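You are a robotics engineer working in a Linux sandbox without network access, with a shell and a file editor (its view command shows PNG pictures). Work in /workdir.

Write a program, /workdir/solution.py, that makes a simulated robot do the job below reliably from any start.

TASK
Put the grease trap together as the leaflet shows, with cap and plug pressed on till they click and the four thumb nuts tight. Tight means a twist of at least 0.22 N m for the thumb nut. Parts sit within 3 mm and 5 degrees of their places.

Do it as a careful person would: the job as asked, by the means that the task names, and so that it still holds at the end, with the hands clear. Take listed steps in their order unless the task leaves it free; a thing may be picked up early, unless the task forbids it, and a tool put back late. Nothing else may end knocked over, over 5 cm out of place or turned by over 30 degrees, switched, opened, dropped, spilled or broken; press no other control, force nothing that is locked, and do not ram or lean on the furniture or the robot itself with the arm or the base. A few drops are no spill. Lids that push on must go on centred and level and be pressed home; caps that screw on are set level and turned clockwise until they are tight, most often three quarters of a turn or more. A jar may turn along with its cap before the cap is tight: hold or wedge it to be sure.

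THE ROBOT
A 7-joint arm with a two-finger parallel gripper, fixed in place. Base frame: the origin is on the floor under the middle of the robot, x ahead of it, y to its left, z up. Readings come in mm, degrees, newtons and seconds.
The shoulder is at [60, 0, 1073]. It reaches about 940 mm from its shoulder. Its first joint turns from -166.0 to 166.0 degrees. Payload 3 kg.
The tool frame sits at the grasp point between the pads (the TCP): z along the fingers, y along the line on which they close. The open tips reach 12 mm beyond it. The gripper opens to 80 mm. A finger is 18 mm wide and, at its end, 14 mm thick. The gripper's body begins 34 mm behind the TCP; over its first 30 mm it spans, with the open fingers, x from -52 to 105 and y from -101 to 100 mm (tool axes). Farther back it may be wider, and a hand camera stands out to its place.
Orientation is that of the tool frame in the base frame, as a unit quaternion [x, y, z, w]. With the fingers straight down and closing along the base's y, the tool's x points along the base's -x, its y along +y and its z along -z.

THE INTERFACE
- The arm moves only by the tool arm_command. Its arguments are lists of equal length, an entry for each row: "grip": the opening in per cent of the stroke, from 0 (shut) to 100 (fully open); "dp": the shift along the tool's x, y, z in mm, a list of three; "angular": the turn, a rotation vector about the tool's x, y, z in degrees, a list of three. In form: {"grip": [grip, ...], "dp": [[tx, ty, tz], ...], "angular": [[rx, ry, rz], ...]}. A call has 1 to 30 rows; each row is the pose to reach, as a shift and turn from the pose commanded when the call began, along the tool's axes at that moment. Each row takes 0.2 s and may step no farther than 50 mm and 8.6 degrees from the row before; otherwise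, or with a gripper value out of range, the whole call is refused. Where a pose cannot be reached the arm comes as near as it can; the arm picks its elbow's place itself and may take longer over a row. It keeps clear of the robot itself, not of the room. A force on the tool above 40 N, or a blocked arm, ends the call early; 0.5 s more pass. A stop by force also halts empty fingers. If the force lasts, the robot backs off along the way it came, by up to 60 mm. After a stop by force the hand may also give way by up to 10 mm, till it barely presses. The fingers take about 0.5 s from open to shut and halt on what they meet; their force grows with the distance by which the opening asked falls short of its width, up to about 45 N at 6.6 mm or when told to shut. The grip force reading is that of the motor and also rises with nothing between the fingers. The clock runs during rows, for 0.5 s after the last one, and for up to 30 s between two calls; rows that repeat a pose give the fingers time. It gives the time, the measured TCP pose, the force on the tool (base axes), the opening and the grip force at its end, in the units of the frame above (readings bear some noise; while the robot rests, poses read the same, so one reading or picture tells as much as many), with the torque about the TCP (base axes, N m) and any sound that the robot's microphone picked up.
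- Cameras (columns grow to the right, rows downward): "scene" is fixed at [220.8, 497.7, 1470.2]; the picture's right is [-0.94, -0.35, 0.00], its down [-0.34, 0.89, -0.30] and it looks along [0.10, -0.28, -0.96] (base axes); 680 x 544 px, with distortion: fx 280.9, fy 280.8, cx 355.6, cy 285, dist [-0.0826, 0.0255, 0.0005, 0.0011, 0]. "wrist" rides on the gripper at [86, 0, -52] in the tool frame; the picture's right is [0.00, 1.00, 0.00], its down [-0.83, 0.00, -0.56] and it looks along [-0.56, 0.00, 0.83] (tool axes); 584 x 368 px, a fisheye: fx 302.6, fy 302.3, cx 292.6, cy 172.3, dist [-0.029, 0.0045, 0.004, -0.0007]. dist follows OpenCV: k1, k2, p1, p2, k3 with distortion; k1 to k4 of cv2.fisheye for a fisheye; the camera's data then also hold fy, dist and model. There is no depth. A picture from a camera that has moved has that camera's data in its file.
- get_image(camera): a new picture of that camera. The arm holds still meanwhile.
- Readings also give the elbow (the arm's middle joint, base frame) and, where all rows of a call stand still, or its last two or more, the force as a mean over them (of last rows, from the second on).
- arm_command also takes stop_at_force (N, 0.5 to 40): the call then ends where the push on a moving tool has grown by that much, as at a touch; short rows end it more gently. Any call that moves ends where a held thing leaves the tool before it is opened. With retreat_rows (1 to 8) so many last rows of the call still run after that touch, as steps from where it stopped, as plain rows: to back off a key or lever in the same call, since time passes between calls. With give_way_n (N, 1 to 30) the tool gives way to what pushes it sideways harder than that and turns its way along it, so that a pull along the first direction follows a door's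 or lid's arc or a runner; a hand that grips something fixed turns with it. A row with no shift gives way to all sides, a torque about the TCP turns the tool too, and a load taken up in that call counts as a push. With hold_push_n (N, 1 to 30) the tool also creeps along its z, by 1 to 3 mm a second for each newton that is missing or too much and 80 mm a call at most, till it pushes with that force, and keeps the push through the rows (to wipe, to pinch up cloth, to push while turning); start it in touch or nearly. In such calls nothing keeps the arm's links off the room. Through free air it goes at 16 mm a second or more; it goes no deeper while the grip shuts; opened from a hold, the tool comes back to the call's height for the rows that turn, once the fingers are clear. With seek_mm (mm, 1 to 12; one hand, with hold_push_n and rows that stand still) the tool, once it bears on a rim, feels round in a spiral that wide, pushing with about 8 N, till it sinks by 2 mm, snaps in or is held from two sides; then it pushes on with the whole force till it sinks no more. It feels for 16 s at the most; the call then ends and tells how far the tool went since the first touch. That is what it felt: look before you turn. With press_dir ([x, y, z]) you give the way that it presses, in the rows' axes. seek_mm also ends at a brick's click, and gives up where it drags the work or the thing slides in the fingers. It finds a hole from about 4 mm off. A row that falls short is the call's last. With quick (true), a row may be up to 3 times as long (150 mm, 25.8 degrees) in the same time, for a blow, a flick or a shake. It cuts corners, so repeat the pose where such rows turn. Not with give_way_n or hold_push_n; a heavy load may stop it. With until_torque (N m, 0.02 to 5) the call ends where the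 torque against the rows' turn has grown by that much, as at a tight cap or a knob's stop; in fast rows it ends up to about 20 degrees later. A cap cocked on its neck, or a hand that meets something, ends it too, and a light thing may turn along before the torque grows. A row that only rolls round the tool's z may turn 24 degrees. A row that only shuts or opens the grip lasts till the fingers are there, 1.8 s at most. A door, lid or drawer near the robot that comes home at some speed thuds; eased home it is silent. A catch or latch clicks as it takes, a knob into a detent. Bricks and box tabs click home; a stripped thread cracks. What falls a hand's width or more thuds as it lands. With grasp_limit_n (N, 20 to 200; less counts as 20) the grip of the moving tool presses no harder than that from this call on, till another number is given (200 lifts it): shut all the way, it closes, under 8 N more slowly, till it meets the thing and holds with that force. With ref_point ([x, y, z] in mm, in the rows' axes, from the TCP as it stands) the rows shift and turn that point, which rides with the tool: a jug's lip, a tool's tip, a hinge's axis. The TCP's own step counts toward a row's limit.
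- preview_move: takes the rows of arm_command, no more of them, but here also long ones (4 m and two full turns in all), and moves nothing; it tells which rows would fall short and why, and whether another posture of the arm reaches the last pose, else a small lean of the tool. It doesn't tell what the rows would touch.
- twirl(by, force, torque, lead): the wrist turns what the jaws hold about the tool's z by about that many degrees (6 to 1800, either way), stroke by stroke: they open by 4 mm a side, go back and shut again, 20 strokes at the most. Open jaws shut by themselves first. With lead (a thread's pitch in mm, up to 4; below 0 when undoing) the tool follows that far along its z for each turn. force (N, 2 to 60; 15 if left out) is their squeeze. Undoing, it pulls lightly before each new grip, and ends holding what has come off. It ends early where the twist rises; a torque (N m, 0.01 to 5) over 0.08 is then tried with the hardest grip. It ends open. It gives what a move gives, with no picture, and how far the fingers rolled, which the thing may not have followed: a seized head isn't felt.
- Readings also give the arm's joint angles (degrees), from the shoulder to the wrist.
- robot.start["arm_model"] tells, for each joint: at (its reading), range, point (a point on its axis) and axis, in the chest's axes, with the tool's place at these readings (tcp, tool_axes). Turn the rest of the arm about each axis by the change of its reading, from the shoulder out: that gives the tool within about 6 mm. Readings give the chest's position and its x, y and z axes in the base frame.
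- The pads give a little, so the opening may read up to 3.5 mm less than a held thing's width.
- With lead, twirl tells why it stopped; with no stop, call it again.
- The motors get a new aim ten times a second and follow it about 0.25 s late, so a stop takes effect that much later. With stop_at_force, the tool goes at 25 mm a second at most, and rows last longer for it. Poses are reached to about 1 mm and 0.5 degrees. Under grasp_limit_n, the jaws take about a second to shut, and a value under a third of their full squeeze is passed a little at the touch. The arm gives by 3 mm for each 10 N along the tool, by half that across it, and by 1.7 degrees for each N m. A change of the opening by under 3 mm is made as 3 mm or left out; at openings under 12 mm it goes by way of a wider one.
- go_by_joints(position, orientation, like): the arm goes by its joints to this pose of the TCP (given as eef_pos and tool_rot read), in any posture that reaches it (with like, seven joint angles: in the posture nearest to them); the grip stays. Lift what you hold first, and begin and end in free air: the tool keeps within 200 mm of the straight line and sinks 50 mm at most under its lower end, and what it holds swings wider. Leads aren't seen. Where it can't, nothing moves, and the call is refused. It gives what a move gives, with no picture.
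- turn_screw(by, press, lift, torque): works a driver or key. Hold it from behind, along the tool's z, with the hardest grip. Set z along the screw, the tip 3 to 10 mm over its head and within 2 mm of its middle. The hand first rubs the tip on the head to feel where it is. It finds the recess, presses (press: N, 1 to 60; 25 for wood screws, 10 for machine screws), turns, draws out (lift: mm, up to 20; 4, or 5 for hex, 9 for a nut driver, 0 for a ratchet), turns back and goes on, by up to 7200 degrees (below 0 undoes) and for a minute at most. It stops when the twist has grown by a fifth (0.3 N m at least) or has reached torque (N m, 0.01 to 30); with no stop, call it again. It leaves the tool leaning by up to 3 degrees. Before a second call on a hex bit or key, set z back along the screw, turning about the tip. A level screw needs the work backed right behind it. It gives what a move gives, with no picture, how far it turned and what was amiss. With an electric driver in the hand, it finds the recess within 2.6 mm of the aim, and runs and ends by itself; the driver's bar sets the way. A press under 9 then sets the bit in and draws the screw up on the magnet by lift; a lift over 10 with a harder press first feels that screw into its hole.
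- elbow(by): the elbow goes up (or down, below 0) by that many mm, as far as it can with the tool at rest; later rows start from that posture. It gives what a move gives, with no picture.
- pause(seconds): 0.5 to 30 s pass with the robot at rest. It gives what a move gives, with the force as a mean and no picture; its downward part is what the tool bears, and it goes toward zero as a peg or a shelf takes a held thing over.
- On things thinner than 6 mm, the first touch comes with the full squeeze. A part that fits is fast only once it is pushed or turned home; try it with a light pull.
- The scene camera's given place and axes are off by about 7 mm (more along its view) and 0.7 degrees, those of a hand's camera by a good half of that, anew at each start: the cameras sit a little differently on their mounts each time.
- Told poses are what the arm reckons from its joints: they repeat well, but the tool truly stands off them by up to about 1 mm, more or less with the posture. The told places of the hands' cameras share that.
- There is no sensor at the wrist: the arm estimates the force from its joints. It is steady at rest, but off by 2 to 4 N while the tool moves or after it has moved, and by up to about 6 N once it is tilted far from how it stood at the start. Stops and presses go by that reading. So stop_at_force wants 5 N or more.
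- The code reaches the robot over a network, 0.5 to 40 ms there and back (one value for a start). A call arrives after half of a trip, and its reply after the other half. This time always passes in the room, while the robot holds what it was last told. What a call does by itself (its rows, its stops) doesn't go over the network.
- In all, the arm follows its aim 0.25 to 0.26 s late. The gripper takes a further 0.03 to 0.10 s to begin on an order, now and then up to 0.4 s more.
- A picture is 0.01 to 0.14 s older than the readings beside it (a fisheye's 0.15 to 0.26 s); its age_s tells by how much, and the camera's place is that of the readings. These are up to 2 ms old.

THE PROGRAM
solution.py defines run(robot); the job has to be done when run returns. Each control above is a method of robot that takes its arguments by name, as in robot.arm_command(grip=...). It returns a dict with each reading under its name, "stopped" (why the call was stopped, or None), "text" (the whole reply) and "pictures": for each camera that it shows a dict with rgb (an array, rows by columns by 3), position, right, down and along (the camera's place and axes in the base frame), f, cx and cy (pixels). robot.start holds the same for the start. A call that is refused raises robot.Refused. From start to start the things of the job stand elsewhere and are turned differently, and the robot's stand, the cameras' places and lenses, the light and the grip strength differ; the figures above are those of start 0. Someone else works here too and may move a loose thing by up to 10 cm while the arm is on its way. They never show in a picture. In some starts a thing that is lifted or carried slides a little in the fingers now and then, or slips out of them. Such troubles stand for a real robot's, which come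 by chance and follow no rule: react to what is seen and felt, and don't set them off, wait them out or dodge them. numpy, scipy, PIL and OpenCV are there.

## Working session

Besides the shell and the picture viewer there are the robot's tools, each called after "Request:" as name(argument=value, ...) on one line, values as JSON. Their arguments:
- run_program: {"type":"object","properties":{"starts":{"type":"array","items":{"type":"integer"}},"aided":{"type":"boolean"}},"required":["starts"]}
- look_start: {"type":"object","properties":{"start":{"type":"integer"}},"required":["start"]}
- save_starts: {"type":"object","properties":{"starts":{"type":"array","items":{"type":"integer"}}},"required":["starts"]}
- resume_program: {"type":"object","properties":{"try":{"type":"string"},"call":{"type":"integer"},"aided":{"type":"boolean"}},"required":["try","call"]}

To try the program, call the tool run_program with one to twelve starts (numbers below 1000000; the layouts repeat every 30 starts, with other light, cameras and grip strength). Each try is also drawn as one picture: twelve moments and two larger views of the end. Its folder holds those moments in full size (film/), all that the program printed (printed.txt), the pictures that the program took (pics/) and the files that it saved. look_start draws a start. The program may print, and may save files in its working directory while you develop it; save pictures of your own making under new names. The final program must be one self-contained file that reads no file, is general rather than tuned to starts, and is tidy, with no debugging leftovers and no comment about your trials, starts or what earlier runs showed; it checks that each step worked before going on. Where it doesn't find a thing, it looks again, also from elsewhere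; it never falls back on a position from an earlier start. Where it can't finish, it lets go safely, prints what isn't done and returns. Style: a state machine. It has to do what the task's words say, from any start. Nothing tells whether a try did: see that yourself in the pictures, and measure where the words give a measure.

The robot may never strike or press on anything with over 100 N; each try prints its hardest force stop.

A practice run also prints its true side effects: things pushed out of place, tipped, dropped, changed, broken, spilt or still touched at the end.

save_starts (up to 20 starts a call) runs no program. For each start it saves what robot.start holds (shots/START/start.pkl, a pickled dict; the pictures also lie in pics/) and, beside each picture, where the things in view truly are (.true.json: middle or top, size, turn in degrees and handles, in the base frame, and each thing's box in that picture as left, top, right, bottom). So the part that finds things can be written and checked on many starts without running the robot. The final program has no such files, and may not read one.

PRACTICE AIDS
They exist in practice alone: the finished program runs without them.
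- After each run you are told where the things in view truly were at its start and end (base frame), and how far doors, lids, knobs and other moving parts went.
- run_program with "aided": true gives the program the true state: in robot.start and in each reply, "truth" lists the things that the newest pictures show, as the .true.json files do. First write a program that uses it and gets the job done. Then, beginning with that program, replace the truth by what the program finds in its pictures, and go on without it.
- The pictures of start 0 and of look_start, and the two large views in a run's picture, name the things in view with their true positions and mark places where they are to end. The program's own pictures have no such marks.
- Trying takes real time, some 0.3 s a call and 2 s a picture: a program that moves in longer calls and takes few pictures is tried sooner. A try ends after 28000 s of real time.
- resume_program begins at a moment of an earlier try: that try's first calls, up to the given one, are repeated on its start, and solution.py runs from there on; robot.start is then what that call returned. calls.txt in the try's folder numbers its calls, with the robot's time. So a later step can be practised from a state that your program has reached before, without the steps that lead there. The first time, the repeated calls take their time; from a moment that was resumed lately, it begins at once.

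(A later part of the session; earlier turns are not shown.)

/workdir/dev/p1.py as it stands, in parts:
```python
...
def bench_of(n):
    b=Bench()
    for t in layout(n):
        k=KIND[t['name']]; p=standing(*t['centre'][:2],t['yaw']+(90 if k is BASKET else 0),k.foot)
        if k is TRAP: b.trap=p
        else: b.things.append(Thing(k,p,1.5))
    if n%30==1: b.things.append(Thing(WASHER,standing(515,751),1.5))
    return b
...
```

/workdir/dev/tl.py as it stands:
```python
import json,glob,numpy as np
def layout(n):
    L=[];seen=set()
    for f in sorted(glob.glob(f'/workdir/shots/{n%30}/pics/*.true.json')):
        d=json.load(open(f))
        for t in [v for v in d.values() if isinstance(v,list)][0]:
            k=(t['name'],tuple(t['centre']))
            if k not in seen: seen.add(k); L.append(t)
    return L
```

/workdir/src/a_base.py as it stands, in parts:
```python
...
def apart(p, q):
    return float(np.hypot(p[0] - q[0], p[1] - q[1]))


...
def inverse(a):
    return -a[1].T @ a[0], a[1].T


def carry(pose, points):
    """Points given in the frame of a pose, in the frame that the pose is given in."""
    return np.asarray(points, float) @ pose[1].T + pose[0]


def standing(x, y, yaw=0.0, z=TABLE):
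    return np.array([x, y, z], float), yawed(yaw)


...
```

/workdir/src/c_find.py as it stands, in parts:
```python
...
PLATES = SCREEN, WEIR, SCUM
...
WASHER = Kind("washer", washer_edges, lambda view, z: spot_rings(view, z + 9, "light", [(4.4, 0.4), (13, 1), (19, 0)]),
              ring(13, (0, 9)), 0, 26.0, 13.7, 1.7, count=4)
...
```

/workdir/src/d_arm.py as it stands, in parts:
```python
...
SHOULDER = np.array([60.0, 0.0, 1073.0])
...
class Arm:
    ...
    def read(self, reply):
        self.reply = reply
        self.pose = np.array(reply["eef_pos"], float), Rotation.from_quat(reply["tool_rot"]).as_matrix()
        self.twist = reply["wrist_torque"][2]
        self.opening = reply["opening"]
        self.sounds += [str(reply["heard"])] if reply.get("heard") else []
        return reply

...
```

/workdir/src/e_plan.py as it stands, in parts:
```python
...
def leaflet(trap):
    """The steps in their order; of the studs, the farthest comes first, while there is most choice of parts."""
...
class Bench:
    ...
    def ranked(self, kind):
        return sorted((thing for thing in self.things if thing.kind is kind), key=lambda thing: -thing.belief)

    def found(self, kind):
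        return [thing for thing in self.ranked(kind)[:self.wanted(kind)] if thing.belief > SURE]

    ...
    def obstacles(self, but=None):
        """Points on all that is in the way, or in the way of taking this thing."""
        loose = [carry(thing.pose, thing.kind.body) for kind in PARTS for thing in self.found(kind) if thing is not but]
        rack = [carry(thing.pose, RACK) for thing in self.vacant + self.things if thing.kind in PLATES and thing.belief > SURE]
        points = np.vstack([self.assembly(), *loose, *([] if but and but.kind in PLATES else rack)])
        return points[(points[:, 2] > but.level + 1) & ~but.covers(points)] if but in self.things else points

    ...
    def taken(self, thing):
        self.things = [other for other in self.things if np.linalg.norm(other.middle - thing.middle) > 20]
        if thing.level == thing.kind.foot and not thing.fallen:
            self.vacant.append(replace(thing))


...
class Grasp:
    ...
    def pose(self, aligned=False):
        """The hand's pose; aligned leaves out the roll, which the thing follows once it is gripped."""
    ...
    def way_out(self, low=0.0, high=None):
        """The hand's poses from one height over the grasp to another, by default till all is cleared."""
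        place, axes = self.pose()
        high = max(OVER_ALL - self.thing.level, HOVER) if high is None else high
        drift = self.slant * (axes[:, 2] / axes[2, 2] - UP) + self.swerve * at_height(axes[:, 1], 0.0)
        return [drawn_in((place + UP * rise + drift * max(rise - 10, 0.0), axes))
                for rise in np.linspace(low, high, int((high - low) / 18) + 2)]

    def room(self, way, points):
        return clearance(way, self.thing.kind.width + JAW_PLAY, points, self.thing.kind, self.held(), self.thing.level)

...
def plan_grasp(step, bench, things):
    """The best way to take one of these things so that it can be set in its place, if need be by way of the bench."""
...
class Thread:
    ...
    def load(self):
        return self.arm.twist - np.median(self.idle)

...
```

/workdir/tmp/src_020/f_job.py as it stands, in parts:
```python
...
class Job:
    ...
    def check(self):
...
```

```bash
cd /workdir && cat dev/dlog.py dev/p1.py dev/vlib.py dev/mk.sh dev/ev.sh dev/tr.py
```

```text
# ---- development logging
import pickle,time
np.set_printoptions(precision=1,suppress=True,linewidth=200)
_KN=('time_s','eef_pos','tool_rot','ft_force','wrist_torque','opening','grasp_force','joint angles','elbow','chest position','chest axes','mean force','stops so far',"joints allow a turn about the tool's z of")
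_G=dict(n=0,calls=0,state='',job=None)
_read=Arm.read
def _read2(self,o):
    r=_read(self,o); _G['calls']+=1
    ex=[l[:150] for l in o['text'].split('\n') if l.split(':')[0] not in _KN and 'as much as was asked' not in l and not l.startswith('truth')]
    if ex: print('      >>',o['time_s'],self.pose[0],np.array(o['ft_force']),'open',o['opening'],ex)
    return r
Arm.read=_read2
def _look(self):
    o=self.robot.get_image(camera='wrist'); pic=o['pictures']['wrist']; a=self.arm; _G['n']+=1; _G['calls']+=1
    name=f"v{_G['n']:03d}_{_G['state']}"; P=dict(pic); P['rgb']=cv2.imencode('.png',pic['rgb'])[1]
    pickle.dump(dict(pic=P,p=a.pose[0],quat=a.reply['tool_rot'],opening=a.opening,truth=o.get('truth'),mount=self.mount,trap=self.bench.trap,held=self.held,kind=self.kind.name if self.steps else None,seat=self.step.seat if self.steps else None),open(name+'.pkl','wb'))
    print('    look',name,a.pose[0],'spin %.0f'%to_polar(a.pose)[3],'err',a.pose[0]-a.aim[0],'q3',a.reply['joint angles'][2])
    if o.get('truth') and self.held:
        T=[t for t in o['truth'] if self.kind.name.split()[-1] in t['name'] and np.linalg.norm(np.array(t['centre'])-a.pose[0])<100]
        for t in T: print('      truth held',carry(inverse(compose(a.pose,self.held)),t['centre']),t['tilt'],t['name'])
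    if o.get('truth') and _G.get('lost',0)>0 and self.steps:
        _G['lost']-=1
        for t in o['truth']:
            if self.kind.name.split()[-1] in t['name']: print('      truth lost',{k:v for k,v in t.items() if 'box' not in k},'local',carry(inverse(self.bench.trap),t['centre']))
    return View(pic,a.pose[0],a.opening,self.mount)
Job.look=_look
import sys as _sys
_fit=Fit.__init__
def _fit2(self,*a,**k):
    _fit(self,*a,**k); f=_sys._getframe(1); who=f.f_code.co_name
    if who=='fit_part': who=f.f_back.f_code.co_name
    if who not in ('sightings','<genexpr>'): print('      fit',who,self.change[:6],'sup %.2f shown %.2f'%(self.support,self.shown),*([self.change[6:].round(2).tolist()] if self.mount is not None else []))
    elif who=='<genexpr>': print('      view sup %.2f'%self.support)
Fit.__init__=_fit2
_note=Bench.note
def _note2(self,view,kinds=None):
    s=_note(self,view,kinds); print('      seen',*[f'{t.kind.name.split()[0][:4]}({t.pose[0][0]:.0f},{t.pose[0][1]:.0f}){t.belief:.2f}' for t in s if t.belief>.15]); return s
Bench.note=_note2
_swing=Thread.swing
def _swing2(self,angle,step,**o):
    r=_swing(self,angle,step,**o); a=self.arm
    print(f'      load {self.load():.2f} turned {self.turned:.0f} step {step:.0f} t {a.reply["time_s"]} F',np.array(a.reply['ft_force']),'open',a.opening,'d',compose(a.pose,self.held)[0]-self.foot,'da %.1f'%wrap(bearing(compose(a.pose,self.held)[1][:,0])-self.angle)); return r
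Thread.swing=_swing2
_SUM=[]
_SKIP=True
def _run(self):
    state=self.survey; t0=time.time()
    while state:
        try:
            _G['state']=n=state.__name__; a=self.arm
            extra=''
            if n=='approach': g=self.grasp; extra=f"at {g.thing.pose[0]} pitch {g.pitch} roll {g.roll} off {g.offset:.0f} slant {g.slant} swerve {g.swerve} aside {g.aside} spin {to_polar(g.pose())[3]:.0f} room {g.room(g.way_out(),self.bench.obstacles(g.thing)):.0f}"
            if n in ('bring','set_down'): extra=f"held {self.held[0]} open {a.opening} F {np.array(a.reply['ft_force'])}"
            if n in ('release','screw','draw_out'): extra=f"over {self.over_seat():.1f} F {np.array(a.reply['ft_force'])} xy {carry(inverse(self.step.target(self.bench.trap)),compose(a.pose,self.held)[0])[:2]}"
            if n=='check': extra=f'sounds {a.sounds}'
            if n=='lost': _G['lost']=6; extra=f'at {a.pose[0]} local {carry(inverse(self.bench.trap),a.pose[0])}'
            if n in ('set_down','lost','draw_out','back_off','search'): _SUM.append(n+':'+self.kind.name)
            print(f"[{a.reply['time_s']:.0f}s c{_G['calls']} {time.time()-t0:.0f}r] {n} {self.kind.name if self.steps else ''} {extra}")
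            state=self.advance(state)
        except (Stuck,self.robot.Refused) as trouble:
            self.give_up(trouble); state=None; _SUM.append('STUCK:'+str(trouble))
            if _SKIP and len(self.steps)>1 and self.kind is not LID and sum('STUCK' in x for x in _SUM)<4:
                for _ in range(2 if self.kind is PIPE else 1): self.bench.wanted[self.steps.pop(0).kind]-=1
                self.tries.clear(); self.held=self.yaws=None; self.arm.least_opening=0; state=self.find
    print('\n'*30+'SUMMARY',round(time.time()-t0),'r',self.arm.reply['time_s'],'s',_SUM,'left',len(self.steps))
Job.run=_run
exec(open('dev/vlib.py').read()); exec(open('dev/tl.py').read())
NAME={TRAP:'grease trap',SCREEN:'screen plate',WEIR:'weir plate',SCUM:'scum plate',BASKET:'strainer basket',PIPE:'dip pipe',CAP:'pipe cap',PLUG:'sampling plug',LID:'trap lid',WASHER:'nylon washer',NUT:'thumb nut'}
KIND={v:k for k,v in NAME.items()}
def bench_of(n):
    b=Bench()
    for t in layout(n):
        k=KIND[t['name']]; p=standing(*t['centre'][:2],t['yaw']+(90 if k is BASKET else 0),k.foot)
        if k is TRAP: b.trap=p
        else: b.things.append(Thing(k,p,1.5))
    if n%30==1: b.things.append(Thing(WASHER,standing(515,751),1.5))
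    return b
def tell(st,b,g):
    pc,yaws=plan_placing(st,b,g.held())
    room=g.room(g.way_out(),b.obstacles(g.thing)); A=b.assembly()
    room2=clearance([hand_at(st,b.trap,g.held(),yaws[0],st.early+o) for o in (0,15,30)],st.kind.width+12,A[A[:,2]>740+st.seat[2]+1])
    if g.pitch or g.roll or g.offset or min(room,room2)<4:
        return [f'{st.kind.name[:5]}['+(f' p{g.pitch}' if g.pitch else '')+(f' r{g.roll}' if g.roll else '')+(f' o{g.offset:.0f}' if g.offset else '')+f' h{wrap(to_polar(g.pose())[3]):.0f}'*(abs(g.pitch)>16)+(' s' if g.slant else '')+(' w' if g.swerve else '')+(f' c{room:.0f}' if room<8 else '')+(f' C{room2:.0f}' if room2<8 else '')+(f' run{yaws[0]-yaws[-1]:.0f}' if st.kind is NUT else '')+']']*(min(room,room2)<8 or g.roll!=0 or abs(g.pitch)>24)
    return []
if __name__=='__main__':
  for n in (map(int,sys.argv[1:]) if sys.argv[1:] else range(30)):
    b=bench_of(n); out=[]; tt=0; steps=leaflet(b.trap)
    while steps:
        st=steps[0]
        if st.kind is PIPE:
            t0=time.time(); tow=plan_tow(b,steps)
            if tow:
                g=plan_grasp(tow[1],b,b.found(PIPE)); out+=['TOW',str(np.round(tow[1].route)[:,:2].tolist()),f'{time.time()-t0:.0f}s']+(tell(tow[1],b,g) if g else ['NONE']); tow[0].pose=standing(*carry(b.trap,tow[1].route[-1])[:2])
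        steps.pop(0); L=b.found(st.kind)
        if not L: continue
        t0=time.time(); g=plan_grasp(st,b,L); c=0; dt=time.time()-t0; tt=max(tt,dt)
        if g is None: out.append(f'{st.kind.name[:5]} NONE'); b.done.append(st); b.taken(L[0]); continue
        out+=tell(st,b,g)
        b.taken(g.thing)
        if g.aside: d=plan_set_down(b,g); out.append(f'aside{d.thing.pose[0][:2].round()}')
        b.done.append(st)
    print(n,f'{tt:.0f}s',*out,flush=True)
import sys,glob,pickle,time,os
for f in sorted(glob.glob('/workdir/src/[a-e]*.py')): exec(compile(open(f).read(),f,'exec'))
np.set_printoptions(precision=2,suppress=True,linewidth=170)
def load(f,mount=None,told=False):
    d=pickle.load(open(f,'rb'))
    if d['pic']['rgb'].ndim<3: d['pic']['rgb']=cv2.imdecode(d['pic']['rgb'],1)
    mount=d.get('mount',np.zeros(6)) if mount is None else mount
    v=View(d['pic'],d['p'],d['opening'],mount); v.d=d; v.name=f
    if told: v.told=(np.array(d['pic']['position']),v.told[1]); v.remount(mount)
    return v
def truth(run):
    T={}
    for t in pickle.load(open(run+'/truth.pk','rb')): T.setdefault(t['name'],[]).append(standing(*t['centre'][:2],t['yaw']))
    return T
def draw(v,model,pose,sc=3,crop=None,mask=False):
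    im=np.clip(v.rgb[:,:,::-1],0,255); im=(255*(im/255.)**.75).astype(np.uint8)
    if mask: im[v.clear==0]//=2
    im=cv2.resize(im,None,fx=sc,fy=sc,interpolation=cv2.INTER_CUBIC); pts=[]
    for e in model(carry(inverse(pose),v.eye)):
        uv=(v.project(carry(pose,e.points))+.5)*sc-.5; pts.append(uv); cl=trace(v,pose,e,2.5)[2]
        for p,c in zip(uv,cl): cv2.circle(im,tuple(np.round(p).astype(int)),1,(0,255,0) if c>.5 else (0,0,255),-1)
    if crop:
        c=np.vstack(pts).mean(0); im=cv2.getRectSubPix(im,crop,tuple(map(float,c)))
    return im
def tile(ims,cols,out='tmp/a.png'):
    ims=list(ims)
    while len(ims)%cols: ims.append(np.zeros_like(ims[0]))
    cv2.imwrite(out,np.vstack([np.hstack(ims[k:k+cols]) for k in range(0,len(ims),cols)]))
def pp(pose): return np.r_[pose[0],bearing(pose[1][:,0])]

def shapefit(items,make,x0,reaches=(6,4,3,2,2,2),prior=None,verbose=True,mount=None):
    """items: (view,pose); make(x,eye,k)->edges. fits the shape parameters; mount(x,k) may give the mount of item k"""
    x=np.array(x0,float)+1e-3; x0=x.copy(); pr=np.full(len(x),20.) if prior is None else np.array(prior,float)
    three=make.__code__.co_argcount==3
    mk=(lambda x,e,k:make(x,e,k)) if three else (lambda x,e,k:make(x,e))
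    for reach in reaches:
        M=[]
        for k,(v,pose) in enumerate(items):
            if mount: v.remount(mount(x,k))
            eye=carry(inverse(pose),v.eye); es=mk(x,eye,k); tr=[trace(v,pose,e,reach) for e in es]
            f,n,cl,sh=[np.concatenate(p) for p in zip(*tr)]
            M.append((v,pose,eye,f,n,cl*np.concatenate([np.full(len(e.points),e.weight) for e in es])))
        def res(x):
            r=[]
            for k,(v,pose,eye,found,normal,cl) in enumerate(M):
                if mount: v.remount(mount(x,k))
                P=np.vstack([e.points for e in mk(x,eye,k)]); r.append(((v.project(carry(pose,P))-found)*normal).sum(1))
            return np.concatenate(r)
        r=res(x); J=np.column_stack([(res(x+1e-5*e)-r)*1e5 for e in np.eye(len(x))]); cl=np.concatenate([m[-1] for m in M]); st=0*x; sc=max(.5,reach/4)
        for wd in (3*sc,2*sc,sc,sc,sc):
            w=cl/(1+((r+J@st)/wd)**2)**2; H=(J.T*w)@J+np.diag(pr**-2)
            st=-np.linalg.solve(H,(J.T*w)@r+(x-x0)/pr**2)
        x=x+st
    r=res(x)
    if verbose: print(x,'\nsd',np.sqrt(np.diag(np.linalg.inv(H)))*.4,'med',np.median(np.abs(r[cl>.5])))
    return x
cd /workdir; cat src/[a-f]*.py > final.py; cat final.py dev/dlog.py > solution.py; python3 -c "import ast;ast.parse(open('solution.py').read())"; python3 -m pyflakes final.py 2>/dev/null
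#!/bin/sh
# usage: ev.sh run from to : compact log between two call numbers
f=runs/$1/log.txt; [ -f $f ] || f=runs/$1/printed.txt
awk -v a=$2 -v b=$3 '/^\[[0-9]+s c/{split($2,x,"c");c=x[2]+0} c>=a&&c<=b' $f | grep -v "^      load " | cut -c1-${4:-210}
import pickle,glob,sys,numpy as np
# tr.py run [word]: prints each new truth position of things over a run
r=sys.argv[1]; words=sys.argv[2:]; last=[]
for f in sorted(glob.glob(f'/workdir/runs/{r}/v*.pkl')):
    d=pickle.load(open(f,'rb'))
    for t in d['truth'] or []:
        if words and not any(w in t['name'] for w in words): continue
        if np.linalg.norm(np.array(t['centre'])-d['p'])<90 and d['held']: continue
        if not any(l[0]==t['name'] and np.linalg.norm(np.subtract(t['centre'],l[1]))<2.5 and abs(t['tilt']-l[2])<3 for l in last):
            last.append((t['name'],t['centre'],t['tilt']))
            if 'survey' not in f and 'calib' not in f: print(f.split('/')[-1][:-4],t['name'],t['centre'],'tilt',t['tilt'])
```

```bash
cd /workdir && sed -i "s/\]\*(min(room,room2)<8 or g.roll!=0 or abs(g.pitch)>24)/]*bool(min(room,room2)<8 or g.roll!=0 or abs(g.pitch)>24)/; s/\*(abs(g.pitch)>16)/*bool(abs(g.pitch)>16)/" dev/p1.py && export OMP_NUM_THREADS=1 OPENBLAS_NUM_THREADS=1 && (python3 dev/p1.py 1 22 26 4 19 24 0 2 3 5 6 7 8 9 10 > tmp/p1a.txt 2>&1 &) ; (OMP_NUM_THREADS=1 python3 dev/p1.py 11 12 13 14 15 16 17 18 20 21 23 25 27 28 29 > tmp/p1b.txt 2>&1 &) ; sleep 240; cat tmp/p1a.txt tmp/p1b.txt
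```

```text
1 2s scree[ r-3 o-45 c7] TOW [[33.0, 195.0], [33.0, 195.0], [200.0, 195.0], [200.0, -57.0], [264.0, -57.0]] 1s dip p[ p-28 h10]
22 1s TOW [[179.0, 189.0], [179.0, 189.0], [190.0, 189.0], [190.0, -90.0], [315.0, -90.0]] 1s
26 2s TOW [[141.0, 228.0], [141.0, 228.0], [250.0, 228.0], [250.0, -83.0], [300.0, -83.0]] 2s
4 2s scree[ o-15 c8] washe[ p16 s c6] thumb[ p-44 r-12 h115 s c-6 run150] aside[495. 370.]
19 2s baske[ p-8 o10 c7] plug[ p28 h30]
24 1s
0 2s
2 3s scree[ r-3 o-15 c6]
3 2s washe[ p20 h0 c8]
5 1s scree[ p-16 r-3 o30 c7] weir [ o-15 c7]
6 2s washe[ p12 s c7]
7 2s scree[ r-3 c6]
8 1s
9 2s
10 2s scree[ p16 r6 o-45 c5 C4] weir [ p4 o-45 c8] scum [ p-20 o15 h138 C7] washe[ p12 s c4]
11 1s scree[ r-3 c7]
12 1s scree[ p-8 r-15 o45 c2] weir [ o-30 c7] scum [ p-16 r-6]
13 2s lid[ p-4 r-6]
14 1s
15 2s scree[ p4 o-45 c7]
16 2s scree[ p-4 r-6 o15 c5]
17 2s
18 2s scree[ p-4 r-12 o45 c4] scum [ r-3 o30] thumb[ p8 s c8 run280]
20 2s scree[ r-9 o-15 c5] washe[ p8 s c7]
21 2s
23 3s plug[ p8 s c3] washe[ p24 h90 s c4] thumb[ p8 s c8 run280]
25 2s scree[ p8 o-45 c7]
27 2s scree[ o-30 c6]
28 1s scree[ p-4 r-9 o15 c6] lid[ r-15]
29 2s thumb[ p8 s c8 run280]
```

View /workdir/start0/pics/000_scene.png

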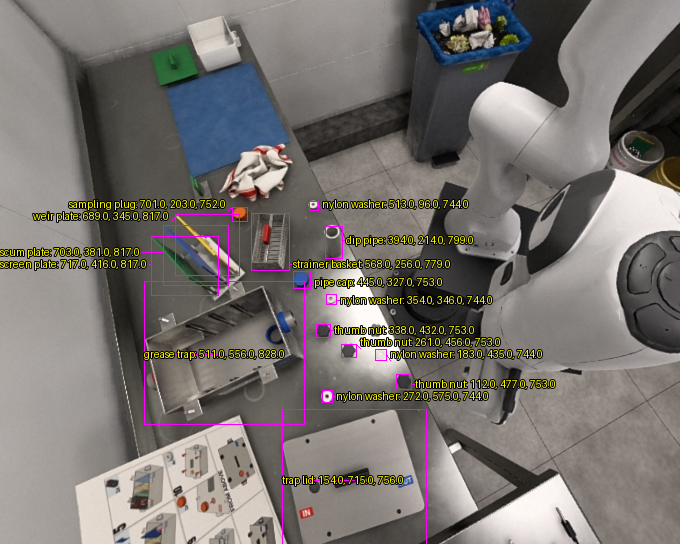

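```bash
cd /workdir && ls runs; diff final.py solution.py | tail -50; ls runs/020* | head -20; cat dev/tl.py
```

```text
002_start1
004_start0
005_start0
006_start9
007_start13
008_start33
008_start34
008_start39
009_start36
010_start36
011_start36
012_start36
013_start36
014_start45
015_start45
016_start0
017_start66
018_start49
018_start58
018_start60
018_start64
019_start49
020_start100
020_start105
020_start110
020_start112
020_start115
020_start117
020_start118
020_start90
020_start91
020_start92
020_start93
020_start94
021_start100
022_start100
1558a1559,1585
> 
> np.set_printoptions(precision=1,suppress=True,linewidth=200)
> def run(robot):
>     j=Job(robot); j.mount=np.array([-0.26926932709129714, 0.9208586931237788, 4.235476223620729, -0.3216322074677209, 0.2974339702267358, 0.12567073307822632]); j.bench.trap=(np.array([551.2068123134626, 516.5547639173159, 740.0]),np.array([[0.7109462382960339, 0.703246362416984, 0.0], [-0.7032463624169837, 0.7109462382960335, 0.0], [0.0, 0.0, 0.9999999999999999]]))
>     j.steps=leaflet(j.bench.trap)
>     while j.kind is not PLUG: j.bench.fitted(j.steps.pop(0))
>     a=j.arm
>     rd=a.read
>     def read(o):
>         r=rd(o); print(o['time_s'],a.pose[0],np.array(o['ft_force']),o['stopped'],o.get('heard'),[l[:150] for l in o['text'].split('\n') if 'went' in l]); return r
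>     a.read=read
>     def tr():
>         o=robot.get_image(camera='wrist'); print([ (t['name'],t['centre'],t['tilt']) for t in o['truth'] if 'plug' in t['name'] or 'lid' in t['name']])
>     tr(); print('target',j.step.target(j.bench.trap)[0])
>     print(plan_press(j.step,j.bench,0.0))
> 
>     pose=plan_press(j.step,j.bench,0.0); a.gap=0.0
>     j.travel(shifted(pose,UP*17))
>     a.along([shifted(pose,UP*6)],4,stop_at_force=10)
>     a.along([shifted(pose,-UP*14)],1.2,stop_at_force=30); print(a.reply['text'])
>     a.line(shifted(pose,UP*4),8)
>     print('hold 30'); a.send([a.aim]*12,hold_push_n=30); print(a.reply['text'])
>     a.line(shifted(pose,UP*4),8)
>     print('deeper')
>     for d in (4,8,12,16,20,24,28): a.send([shifted(pose,-UP*d)]*2)
>     a.line(shifted(pose,UP*14),8)
>     tr()
runs/020_start100:
calls.txt
film
film.png
pics
printed.txt
solution.py
v001_survey.pkl
v002_survey.pkl
v003_survey.pkl
v004_survey.pkl
v005_survey.pkl
v006_survey.pkl
v007_survey.pkl
v008_calibrate.pkl
v009_calibrate.pkl
v010_calibrate.pkl
v011_calibrate.pkl
v012_find.pkl
v013_approach.pkl
import json,glob,numpy as np
def layout(n):
    L=[];seen=set()
    for f in sorted(glob.glob(f'/workdir/shots/{n%30}/pics/*.true.json')):
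        d=json.load(open(f))
        for t in [v for v in d.values() if isinstance(v,list)][0]:
            k=(t['name'],tuple(t['centre']))
            if k not in seen: seen.add(k); L.append(t)
    return L
```

```bash
cd /workdir && for r in 020_start90 020_start94; do echo == $r; python3 dev/tr.py $r washer; grep -E "^\[" runs/$r/printed.txt | tail -32 | cut -c1-170; done; grep -E "^\[" runs/018_start64/printed.txt | tail -22 | cut -c1-170
```

```text
== 020_start90
v048_check nylon washer [496.0, 682.0, 902.0] tilt 0
v052_check nylon washer [637.0, 547.0, 902.0] tilt 0
v056_check nylon washer [384.0, 565.0, 902.0] tilt 0
v060_check nylon washer [527.0, 431.0, 902.0] tilt 0
v064_check nylon washer [635.0, 549.0, 902.0] tilt 0
v064_check nylon washer [494.0, 684.0, 901.0] tilt 0
v064_check nylon washer [383.0, 568.0, 901.0] tilt 0
v064_check nylon washer [524.0, 433.0, 902.0] tilt 0
v068_check nylon washer [529.0, 420.0, 904.0] tilt 0
v073_check nylon washer [535.0, 422.0, 903.0] tilt 21
v076_find nylon washer [534.0, 420.0, 905.0] tilt 34
v079_find nylon washer [497.0, 285.0, 744.0] tilt 0
[1188s c505 2256r] back_off thumb nut 
[1192s c506 2265r] find thumb nut 
[1197s c508 2270r] find thumb nut 
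[1203s c510 2289r] approach thumb nut at [338.6 431.2 740. ] pitch 0 roll 0 off 0 slant 0 swerve 0 aside False spin 10 room -6
[1228s c513 2304r] take thumb nut 
[1232s c514 2308r] back_off thumb nut 
[1235s c515 2311r] find thumb nut 
[1237s c517 2330r] approach thumb nut at [337.7 431.8 740. ] pitch 0 roll 0 off 0 slant 0 swerve 0 aside False spin -40 room -5
[1264s c520 2344r] take thumb nut 
[1266s c521 2348r] back_off thumb nut 
[1268s c522 2351r] find thumb nut 
[1271s c524 2370r] approach thumb nut at [337.9 431.9 740. ] pitch 0 roll 0 off 0 slant 0 swerve 0 aside False spin -40 room -5
[1297s c527 2385r] take thumb nut 
[1299s c528 2388r] back_off thumb nut 
[1302s c529 2390r] find thumb nut 
[1307s c531 2394r] find thumb nut 
[1314s c536 2400r] find thumb nut 
[1318s c538 2404r] find thumb nut 
[1318s c538 2404r] search thumb nut 
[1361s c571 2445r] find thumb nut 
[1372s c577 2452r] find thumb nut 
[1376s c579 2455r] find thumb nut 
[1377s c581 2457r] find thumb nut 
[1380s c583 2460r] find thumb nut 
[1382s c585 2468r] approach thumb nut at [337.8 431.5 740. ] pitch 16 roll 0 off 0 slant 0 swerve 0 aside False spin -20 room 9
[1397s c588 2477r] take thumb nut 
[1408s c592 2487r] bring thumb nut held [ 6.5  0.  22.3] open 34.4 F [-1.5  0.3  1.2]
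[1416s c595 2497r] insert thumb nut 
[1419s c596 2502r] screw thumb nut over 7.6 F [-0.8  0.6  2.1] xy [-0.3  1.1]
[1515s c632 2758r] release thumb nut over -0.6 F [ 5.1 -0.1  1.2] xy [-0.3  0.8]
[1518s c635 2763r] check thumb nut sounds ['snap', 'thud']
[1520s c637 2766r] finish  
== 020_start94
v048_check nylon washer [365.0, 769.0, 902.0] tilt 0
v052_check nylon washer [478.0, 657.0, 902.0] tilt 0
v056_check nylon washer [226.0, 632.0, 902.0] tilt 0
v060_check nylon washer [339.0, 518.0, 902.0] tilt 0
v068_check nylon washer [339.0, 552.0, 902.0] tilt 180
[690s c297 888r] screw thumb nut over 8.8 F [ 2.6  8.9 -0.4] xy [-0.5  1.3]
[855s c405 1522r] release thumb nut over -0.7 F [ 3.   5.2 -0.4] xy [-0.8  1.5]
[858s c408 1530r] check thumb nut sounds ['snap']
[861s c410 1532r] find thumb nut 
[865s c412 1538r] approach thumb nut at [125.6 551.9 740. ] pitch 0 roll 0 off 0 slant 0 swerve 0 aside False spin 10 room 12
[875s c415 1545r] take thumb nut 
[885s c419 1556r] bring thumb nut held [-3.   0.  23.4] open 34.2 F [1.6 0.6 0.8]
[892s c421 1564r] insert thumb nut 
[895s c422 1573r] screw thumb nut over 7.9 F [1.3 0.5 1.4] xy [-1.   1.6]
[998s c462 1968r] release thumb nut over -0.7 F [ 5.8  2.1 -1.2] xy [-0.1  1.4]
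[1001s c465 1975r] check thumb nut sounds ['snap']
[1004s c467 1977r] find thumb nut 
[1010s c469 1987r] approach thumb nut at [311.5 458.2 740. ] pitch 8 roll 0 off 0 slant 1 swerve 0 aside False spin -10 room 11
[1021s c472 1994r] take thumb nut 
[1032s c476 2003r] bring thumb nut held [ 2.4  0.  23.7] open 34.6 F [-0.4  0.4  0.1]
[1041s c479 2014r] insert thumb nut 
[1051s c483 2048r] screw thumb nut over 9.4 F [ 1.6 -0.3  1.2] xy [ 1.8 -0.4]
[1155s c520 2384r] release thumb nut over -0.7 F [-1.8  4.7 -0.4] xy [ 0.9 -0.9]
[1158s c523 2393r] check thumb nut sounds ['snap']
[1161s c525 2396r] find thumb nut 
[1163s c527 2400r] approach thumb nut at [209.2 848.3 740. ] pitch -44 roll -12 off 0 slant 1 swerve 0 aside True spin 115 room -5
[1180s c530 2411r] take thumb nut 
[1192s c534 2421r] set_down thumb nut held [-15.4   0.   19.1] open 35.5 F [-0.5 -1.4  0.5]
[1218s c543 2446r] find thumb nut 
[1221s c545 2449r] approach thumb nut at [492.7 374.3 740. ] pitch 0 roll 0 off 0 slant 0 swerve 0 aside False spin 10 room 12
[1234s c551 2458r] take thumb nut 
[1244s c555 2467r] bring thumb nut held [ 0.4  0.  22.7] open 35.0 F [ 0.4  0.2 -0.1]
[1252s c558 2476r] insert thumb nut 
[1262s c562 2505r] screw thumb nut over 9.5 F [0.4 0.1 1.3] xy [-0.4 -0.4]
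[1360s c598 2787r] release thumb nut over -0.8 F [-0.8 -0.8 -1.9] xy [-0.1  0.3]
[1363s c601 2792r] check thumb nut sounds ['snap']
[1365s c603 2794r] finish  
[270s c100 304r] find scum plate 
[273s c102 308r] find scum plate 
[278s c104 314r] find scum plate 
[284s c106 319r] find scum plate 
[288s c108 323r] find scum plate 
[293s c110 328r] find scum plate 
[298s c112 334r] approach scum plate at [834.   80.2 748. ] pitch -4 roll 0 off 0 slant 0 swerve 0 spin -50 room 12
[309s c115 343r] back_off scum plate 
[312s c116 345r] find scum plate 
[315s c118 349r] approach scum plate at [878.6 123.1 748. ] pitch -12 roll 0 off 15 slant 0 swerve 0 spin 126 room 12
[328s c121 358r] back_off scum plate 
[332s c122 360r] find scum plate 
[338s c124 366r] find scum plate 
[343s c126 371r] find scum plate 
[348s c128 376r] find scum plate 
[353s c130 382r] find scum plate 
[358s c132 386r] find scum plate 
[363s c134 391r] find scum plate 
[368s c136 396r] find scum plate 
[372s c138 401r] approach scum plate at [820.3  69.4 748. ] pitch -4 roll 0 off 0 slant 0 swerve 0 spin -49 room 12
[382s c141 409r] back_off scum plate 
[386s c142 411r] find scum plate 
```

```bash
cd /workdir && grep -n -A14 "lost dip" runs/018_start58/printed.txt | cut -c1-260 | head -50; python3 dev/tr.py 018_start58 pipe
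```

```text
120:[330s c118 381r] lost dip pipe 
121-    look v033_lost [ 415.1  530.7 1010. ] spin 0 err [0.7 0.6 0. ] q3 3.8
122-      fit track_trap [ 0.5 -0.4  0.   0.   0.   0.1] sup 0.72 shown 0.93
123-      fit in_place [ 0.5  0.  -0.9  0.   0.   0. ] sup 0.18 shown 1.00
124-    look v034_lost [ 456.5  537.7 1010.3] spin 92 err [ 0.3 -0.2  0.3] q3 16.0
125-      fit track_trap [-0.1  0.3  0.   0.   0.  -0.1] sup 0.77 shown 0.68
126-      fit in_place [ 0.1 -0.9 -8.   0.   0.   0. ] sup 0.18 shown 1.00
127-    look v035_lost [ 406.5  571.5 1009.9] spin -93 err [ 0.1  0.1 -0.1] q3 -7.4
128-      fit track_trap [-0.6  0.   0.   0.   0.  -0.1] sup 0.88 shown 0.56
129-      fit in_place [ 0.4 -3.9  2.8  0.   0.   0. ] sup 0.36 shown 1.00
130-[348s c127 396r] press dip pipe 
131-[366s c132 413r] check dip pipe sounds ['thud']
132-    look v036_check [ 413.9  529.6 1010.1] spin -0 err [-0.2 -0.5  0.1] q3 5.0
133-      fit track_trap [ 0.6 -0.6  0.   0.   0.   0.2] sup 0.76 shown 0.96
134-      fit in_place [ 3.6 -0.8 -2.6  0.   0.   0. ] sup 0.59 shown 1.00
v033_lost dip pipe [432.0, 552.0, 813.0] tilt 4
v036_check dip pipe [432.0, 552.0, 808.0] tilt 3
```

```bash
cd /workdir && awk '/^\[[0-9]+s c/{split($2,x,"c");c=x[2]+0} c>=408&&c<=465' runs/020_start94/printed.txt | cut -c1-170 | tail -70; grep -n "v06[0-9]" runs/020_start94/printed.txt | cut -c1-120
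```

```text
[858s c408 1530r] check thumb nut sounds ['snap']
    look v064_check [ 347.7  725.  1010.3] spin 1 err [0.4 0.2 0.3] q3 8.1
      fit track_trap [0.4 0.7 0.  0.  0.  0.3] sup 0.89 shown 0.54
      fit in_place [-0.2  0.2  0.4  0.   0.   0.3] sup 0.79 shown 1.00
[861s c410 1532r] find thumb nut 
    look v065_find [ 119.7  479.4 1040.1] spin 1 err [ 3.1 -3.   0.1] q3 17.7
      seen thum(126,552)1.50 thum(211,847)0.93 thum(-10,567)0.15
[865s c412 1538r] approach thumb nut at [125.6 551.9 740. ] pitch 0 roll 0 off 0 slant 0 swerve 0 aside False spin 10 room 12
    look v066_approach [128.8 548.4 813.2] spin 11 err [ 3.2 -3.5  0.2] q3 12.0
      fit approach [-0.4 -0.7  0.   0.   0.  -0.5] sup 0.71 shown 1.00
[875s c415 1545r] take thumb nut 
[885s c419 1556r] bring thumb nut held [-3.   0.  23.4] open 34.2 F [1.6 0.6 0.8]
    look v067_bring [479.  658.2 959. ] spin 186 err [1.2 1.1 0.6] q3 26.6
      truth held [ 0.4  0.6 12.4] 0 thumb nut
      fit measure_held [1.  0.4 0.  0.  0.  0. ] sup 0.90 shown 1.00
      fit track_trap [ 0.6  1.9  0.   0.   0.  -0. ] sup 0.64 shown 0.47
[892s c421 1564r] insert thumb nut 
[895s c422 1573r] screw thumb nut over 7.9 F [1.3 0.5 1.4] xy [-1.   1.6]
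      load -0.28 turned 280 step 8 t 903.1 F [-2.8 -3.1  3.5] open 34.2 d [-0.9 -0.3  1.1] da -0.0
      load 0.16 turned 280 step 22 t 907.8 F [0.6 0.2 0.7] open 48.2 d [ 1.2 -0.4  0.1] da 0.1
      load -0.16 turned 560 step 15 t 913.2 F [-3.2 -0.9 -0.2] open 34.9 d [-0.8 -0.2 -0.1] da -0.2
      load 0.31 turned 560 step 22 t 917.5 F [0.8 0.9 1. ] open 47.9 d [ 0.1 -0.6  0.1] da 0.3
      load 0.19 turned 840 step 15 t 922.9 F [-3.4 -2.5  4. ] open 34.8 d [-0.5 -0.5  0.4] da -0.3
      load -0.02 turned 840 step 22 t 927.6 F [ 0.6 -0.9  0.6] open 47.8 d [ 0.7 -0.1 -0.3] da 0.1
      load 0.15 turned 1120 step 15 t 933.5 F [-3.6 -1.4  1.7] open 34.2 d [-0.8  0.  -0.5] da -0.3
      load -0.11 turned 1120 step 22 t 938.3 F [-0.4  0.8 -0.2] open 48.2 d [ 0.6 -0.4 -0.4] da 0.1
      load 0.01 turned 1400 step 15 t 946.7 F [-1.6 -2.8  2.3] open 34.9 d [-0.7 -0.4 -0.2] da -0.0
      load -0.03 turned 1400 step 22 t 951.2 F [0.1 0.5 0.5] open 47.9 d [ 0.8 -0.6 -0.2] da 0.2
      load -0.16 turned 1680 step 15 t 956.7 F [-1.9 -0.2  1.4] open 34.7 d [-0.5 -0.2 -0.3] da 0.1
      load -0.01 turned 1680 step 22 t 960.9 F [ 0.1 -0.7 -0.2] open 47.8 d [ 0.9 -0.6  0.3] da -0.0
      load -0.06 turned 1750 step 15 t 963.6 F [-0.2  1.9  2.6] open 34.2 d [ 0.5 -0.9  0.2] da -0.0
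      load -0.19 turned 1890 step 5 t 969.9 F [-1.7 -4.2  0.8] open 34.2 d [-0.3 -0.8  0.2] da -0.0
      load -0.07 turned 1960 step 5 t 975.6 F [-4.2 -3.5  0.1] open 34.2 d [-0.4 -0.4 -0.2] da -0.0
      load -0.08 turned 1960 step 22 t 980.7 F [-0.3  0.7  0.7] open 48.2 d [ 0.5 -0.6 -0.2] da 0.2
      load -0.02 turned 2100 step 5 t 988.0 F [-5.5 -7.3 -1.3] open 35.0 d [ 0.3 -1.3 -0.7] da -0.1
      >> 991.7 [476.1 654.9 928.5] [-1.6  0.1  1.1] open 34.9 ['stopped in row 15: the torque grew by the amount asked; the commanded pose is now the measured one']
      load -0.03 turned 2171 step 5 t 991.7 F [-1.6  0.1  1.1] open 34.9 d [-0.  -0.6 -0.9] da 0.0
      load 0.25 turned 2174 step 3 t 992.6 F [ 0.6 -1.6  0.9] open 34.9 d [ 0.1 -0.6 -0.9] da 1.0
      load 0.32 turned 2177 step 3 t 993.5 F [ 3.9 -2.2  2.2] open 34.9 d [ 0.2 -0.5 -0.8] da 1.0
      load 0.29 turned 2180 step 3 t 994.4 F [ 1.6 -4.   1.3] open 34.7 d [ 0.4 -0.7 -0.9] da 1.1
      load 0.11 turned 2183 step 3 t 995.4 F [ 2.2 -3.6  0.2] open 34.6 d [ 0.8 -0.5 -0.8] da 1.0
      load 0.29 turned 2186 step 3 t 996.3 F [ 4.3 -2.5  2.1] open 34.2 d [ 0.4 -0.7 -0.7] da 0.9
      load 0.48 turned 2189 step 3 t 997.2 F [5.8 2.3 1. ] open 34.2 d [ 0.5 -0.7 -0.7] da 1.2
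      load 0.60 turned 2192 step 3 t 998.1 F [ 5.8  2.1 -1.2] open 34.2 d [ 0.4 -0.8 -0.7] da 1.0
[998s c462 1968r] release thumb nut over -0.7 F [ 5.8  2.1 -1.2] xy [-0.1  1.4]
[1001s c465 1975r] check thumb nut sounds ['snap']
    look v068_check [ 462.2  630.2 1010.1] spin 0 err [0.2 0.3 0.1] q3 7.3
      fit track_trap [-0.8 -0.1  0.   0.   0.  -0.2] sup 0.84 shown 0.43
      fit in_place [-0.4  0.1  0.3  0.   0.   0. ] sup 0.80 shown 1.00
252:    look v060_check [ 324.6  493.9 1009.6] spin 0 err [ 0.3  0.4 -0.4] q3 16.7
256:    look v061_find [ 191.3  399.1 1039.9] spin -0 err [-0.3  0.  -0.1] q3 2.3
259:    look v062_approach [215.4 466.  813. ] spin 10 err [-0.   0.4  0. ] q3 9.0
263:    look v063_bring [367.5 769.1 957.8] spin 55 err [ 0.1 -0.7  0. ] q3 3.6
339:    look v064_check [ 347.7  725.  1010.3] spin 1 err [0.4 0.2 0.3] q3 8.1
343:    look v065_find [ 119.7  479.4 1040.1] spin 1 err [ 3.1 -3.   0.1] q3 17.7
346:    look v066_approach [128.8 548.4 813.2] spin 11 err [ 3.2 -3.5  0.2] q3 12.0
350:    look v067_bring [479.  658.2 959. ] spin 186 err [1.2 1.1 0.6] q3 26.6
384:    look v068_check [ 462.2  630.2 1010.1] spin 0 err [0.2 0.3 0.1] q3 7.3
388:    look v069_find [ 279.9  395.1 1041. ] spin 0 err [ 2.2 -0.7  1. ] q3 10.9
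```

```bash
cd /workdir && python3 - <<'E'
import pickle,glob
for r in ('020_start90','020_start94','020_start92','020_start105'):
    print(r)
    for f in sorted(glob.glob(f'runs/{r}/v0[6-9]*check.pkl')):
        d=pickle.load(open(f,'rb'))
        print(' ',f[-14:-4],[(t['name'].split()[-1],[int(x) for x in t['centre']],t['tilt'],t.get('yaw')) for t in d['truth'] if t['centre'][2]>885 and any(w in t['name'] for w in('lid','washer','nut'))])
E
```

```text
020_start90
  v060_check [('lid', [511, 557, 909], 0, -134.0), ('washer', [637, 547, 902], 0, 58.0), ('washer', [496, 682, 902], 0, 155.0), ('washer', [384, 565, 902], 0, 50.0), ('washer', [527, 431, 902], 0, -146.0)]
  v064_check [('lid', [508, 559, 909], 0, -134.0), ('washer', [635, 549, 902], 0, 58.0), ('washer', [494, 684, 901], 0, 154.0), ('washer', [383, 568, 901], 0, 50.0), ('washer', [524, 433, 902], 0, -146.0), ('nut', [494, 684, 919], 0, 161.0)]
  v068_check [('lid', [511, 557, 908], 0, -133.0), ('washer', [637, 548, 901], 0, 59.0), ('washer', [496, 682, 901], 0, 155.0), ('washer', [385, 565, 901], 0, 50.0), ('washer', [529, 420, 904], 0, -11.0), ('nut', [495, 682, 919], 0, 162.0)]
  v073_check [('lid', [511, 557, 908], 0, -133.0), ('washer', [637, 548, 901], 0, 59.0), ('washer', [495, 681, 901], 0, 155.0), ('washer', [385, 565, 901], 0, 50.0), ('washer', [535, 422, 903], 21, 58.0), ('nut', [385, 565, 919], 0, -153.0), ('nut', [494, 682, 919], 0, 162.0)]
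020_start94
  v060_check [('lid', [353, 643, 909], 0, -45.0), ('washer', [479, 656, 902], 0, -128.0), ('washer', [366, 770, 902], 0, -64.0), ('washer', [227, 632, 902], 0, -44.0), ('washer', [339, 518, 902], 0, 116.0)]
  v064_check [('lid', [352, 643, 909], 0, -45.0), ('washer', [478, 656, 901], 0, -129.0), ('washer', [365, 769, 901], 0, -64.0), ('washer', [227, 632, 902], 0, -44.0), ('washer', [339, 518, 902], 0, 116.0)]
  v068_check [('lid', [353, 643, 908], 0, -45.0), ('washer', [478, 656, 901], 0, -129.0), ('washer', [366, 770, 901], 0, -64.0), ('washer', [228, 632, 902], 0, -44.0), ('washer', [339, 552, 902], 180, 155.0), ('nut', [479, 656, 919], 0, -122.0)]
  v072_check [('lid', [353, 643, 908], 0, -45.0), ('washer', [478, 655, 901], 0, -129.0), ('washer', [366, 769, 901], 0, -64.0), ('washer', [227, 633, 901], 0, -44.0), ('washer', [339, 552, 901], 180, 155.0), ('nut', [479, 656, 919], 0, -122.0), ('nut', [227, 633, 919], 0, 137.0)]
  v079_check [('lid', [353, 642, 908], 0, -45.0), ('washer', [478, 655, 901], 0, -129.0), ('washer', [365, 769, 901], 0, -64.0), ('washer', [227, 632, 901], 0, -43.0), ('washer', [339, 552, 901], 180, 155.0), ('nut', [339, 518, 919], 0, -87.0), ('nut', [479, 656, 919], 0, -122.0), ('nut', [227, 632, 919], 0, 137.0)]
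020_start92
  v060_check [('lid', [425, 637, 909], 0, -45.0), ('washer', [550, 650, 902], 0, 156.0), ('washer', [298, 624, 902], 0, 82.0), ('washer', [437, 763, 902], 0, 16.0), ('washer', [412, 511, 902], 0, 155.0)]
  v064_check [('lid', [425, 638, 909], 0, -46.0), ('washer', [551, 650, 901], 0, 156.0), ('washer', [299, 627, 902], 0, 81.0), ('washer', [438, 764, 901], 0, 16.0), ('washer', [411, 513, 902], 0, 154.0), ('nut', [439, 763, 919], 0, -63.0)]
  v068_check [('lid', [425, 638, 908], 0, -46.0), ('washer', [551, 650, 901], 0, 156.0), ('washer', [299, 627, 902], 0, 81.0), ('washer', [438, 764, 901], 0, 16.0), ('washer', [411, 512, 902], 0, 154.0), ('nut', [439, 763, 919], 0, -63.0)]
  v072_check [('lid', [426, 638, 908], 0, -46.0), ('washer', [551, 650, 901], 0, 156.0), ('washer', [300, 626, 901], 0, 81.0), ('washer', [438, 764, 901], 0, 16.0), ('washer', [412, 512, 901], 0, 153.0), ('nut', [439, 763, 919], 0, -63.0), ('nut', [299, 625, 919], 0, 112.0)]
  v089_check [('lid', [425, 638, 908], 0, -46.0), ('washer', [551, 649, 901], 0, 156.0), ('washer', [299, 626, 901], 0, 81.0), ('washer', [438, 764, 901], 0, 16.0), ('washer', [412, 512, 901], 0, 153.0), ('nut', [439, 763, 919], 0, -63.0), ('nut', [411, 511, 919], 0, 80.0), ('nut', [299, 625, 919], 0, 112.0)]
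020_start105
```

```bash
cd /workdir && ls shots/1/pics && python3 - <<'E'
import cv2,numpy as np,glob
ims=[cv2.resize(cv2.imread(glob.glob(f'shots/{n}/pics/*scene.png')[0])[100:544,0:480],None,fx=1.4,fy=1.4) for n in (1,22,26,4)]
cv2.imwrite('tmp/a.png',np.vstack([np.hstack(ims[:2]),np.hstack(ims[2:])]))
E
```

```text
000_scene.json
000_scene.png
000_scene.true.json
000_wrist.json
000_wrist.png
000_wrist.true.json
```

View /workdir/tmp/a.png

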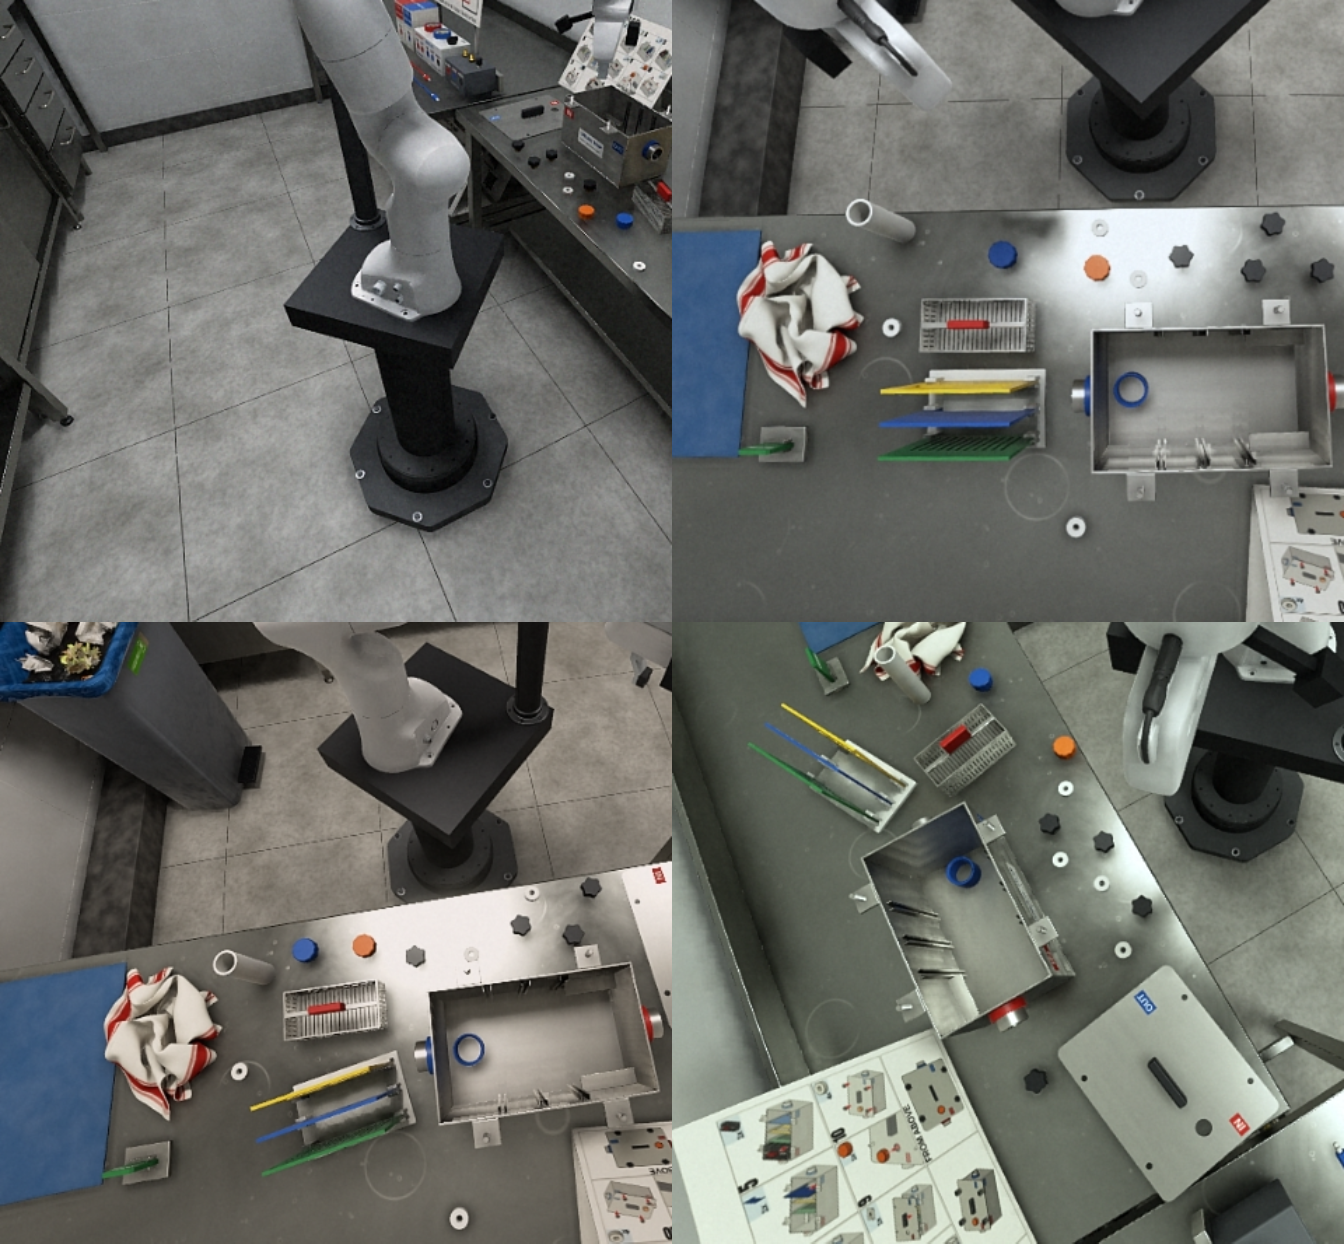

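```bash
cd /workdir && cat > dev/p6.py <<'E'
exec(open('dev/p1.py').read().split("if __name__")[0])
for n in map(int,sys.argv[1:]):
    b=bench_of(n); steps=leaflet(b.trap)
    w=max(b.found(WASHER),key=lambda t:apart(t.pose[0],SHOULDER))
    print(n,'washer',carry(inverse(b.trap),w.pose[0]),'dist',apart(w.pose[0],SHOULDER),'shoulder',carry(inverse(b.trap),SHOULDER),'plates',[carry(inverse(b.trap),t.pose[0])[:2] for t in b.things if t.kind in PLATES])
    for st in steps[:8]: b.done.append(st); b.taken(b.ranked(st.kind)[0])
    for y in (230,195,160,130):
        row=[]
        for x in range(100,341,40):
            w.pose=standing(*carry(b.trap,(x,y,0))[:2])
            g=plan_grasp(steps[11],b,[w])
            row.append('   none   ' if g is None else f'p{g.pitch:3d} c{g.room(g.way_out(),b.obstacles(w)):3.0f}'+('a' if g.aside else ' '))
        print(y,*row,flush=True)
E
export OMP_NUM_THREADS=1; python3 dev/p6.py 1 22 > tmp/o1.txt & python3 dev/p6.py 26; wait; cat tmp/o1.txt
```

```text
26 washer [141.34 227.81   0.  ] dist 825.9987893453598 shoulder [ 182.88 -597.14  333.  ] plates [array([277.56,  95.3 ]), array([292.9 ,  20.84]), array([285.23,  58.07])]
230 p 28 c-11  p 28 c  2  p 24 c  9  p 20 c 12  p 20 c  5  p-16 c 11  p-20 c 12 
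195 p-36 c  8  p 20 c  8  p 16 c 12  p  8 c 11  p  4 c 11  p  4 c 11  p  8 c 11 
160 p 12 c  8  p 12 c 10  p -8 c 10  p  8 c 11  p  0 c 10  p  0 c 12  p  0 c 12 
130 p 28 c -1  p 24 c  9  p-12 c  8  p -4 c  5  p  0 c  2  p  0 c  4  p  0 c  2 
1 washer [ 32.53 195.16   0.  ] dist 878.0808618800435 shoulder [ 241.83 -657.61  333.  ] plates [array([352.85, 161.93]), array([316.78,  94.75]), array([334.46, 127.99])]
230    none       none       none       none       none       none       none   
195    none    p 28 c-21  p 28 c-19  p 24 c -9  p 24 c -9  p 24 c -7  p-24 c -1 
160 p 28 c-25  p 12 c-14  p  8 c -3  p 12 c  4  p  8 c -3  p  8 c -4  p 16 c -3 
130 p 28 c-25  p-32 c -1  p  8 c 11  p  0 c  3  p  4 c -1  p  4 c -1  p  4 c -1 
22 washer [178.9 188.8   0. ] dist 847.2567497518093 shoulder [ 163.34 -658.32  333.  ] plates [array([307.59,  65.76]), array([307.59, -10.61]), array([307.59,  27.58])]
230    none       none       none       none       none       none       none   
195    none    p 24 c-26  p 24 c-18  p 28 c-13  p 28 c -9  p-28 c  3  p-32 c 12 
160 p  8 c-21  p 12 c-16  p  8 c -5  p 12 c  2  p 12 c  6  p-12 c  9  p-16 c 12 
130 p-16 c-24  p 24 c -0  p  8 c 10  p  8 c  9  p  4 c 10  p  8 c 10  p  8 c 12 
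```

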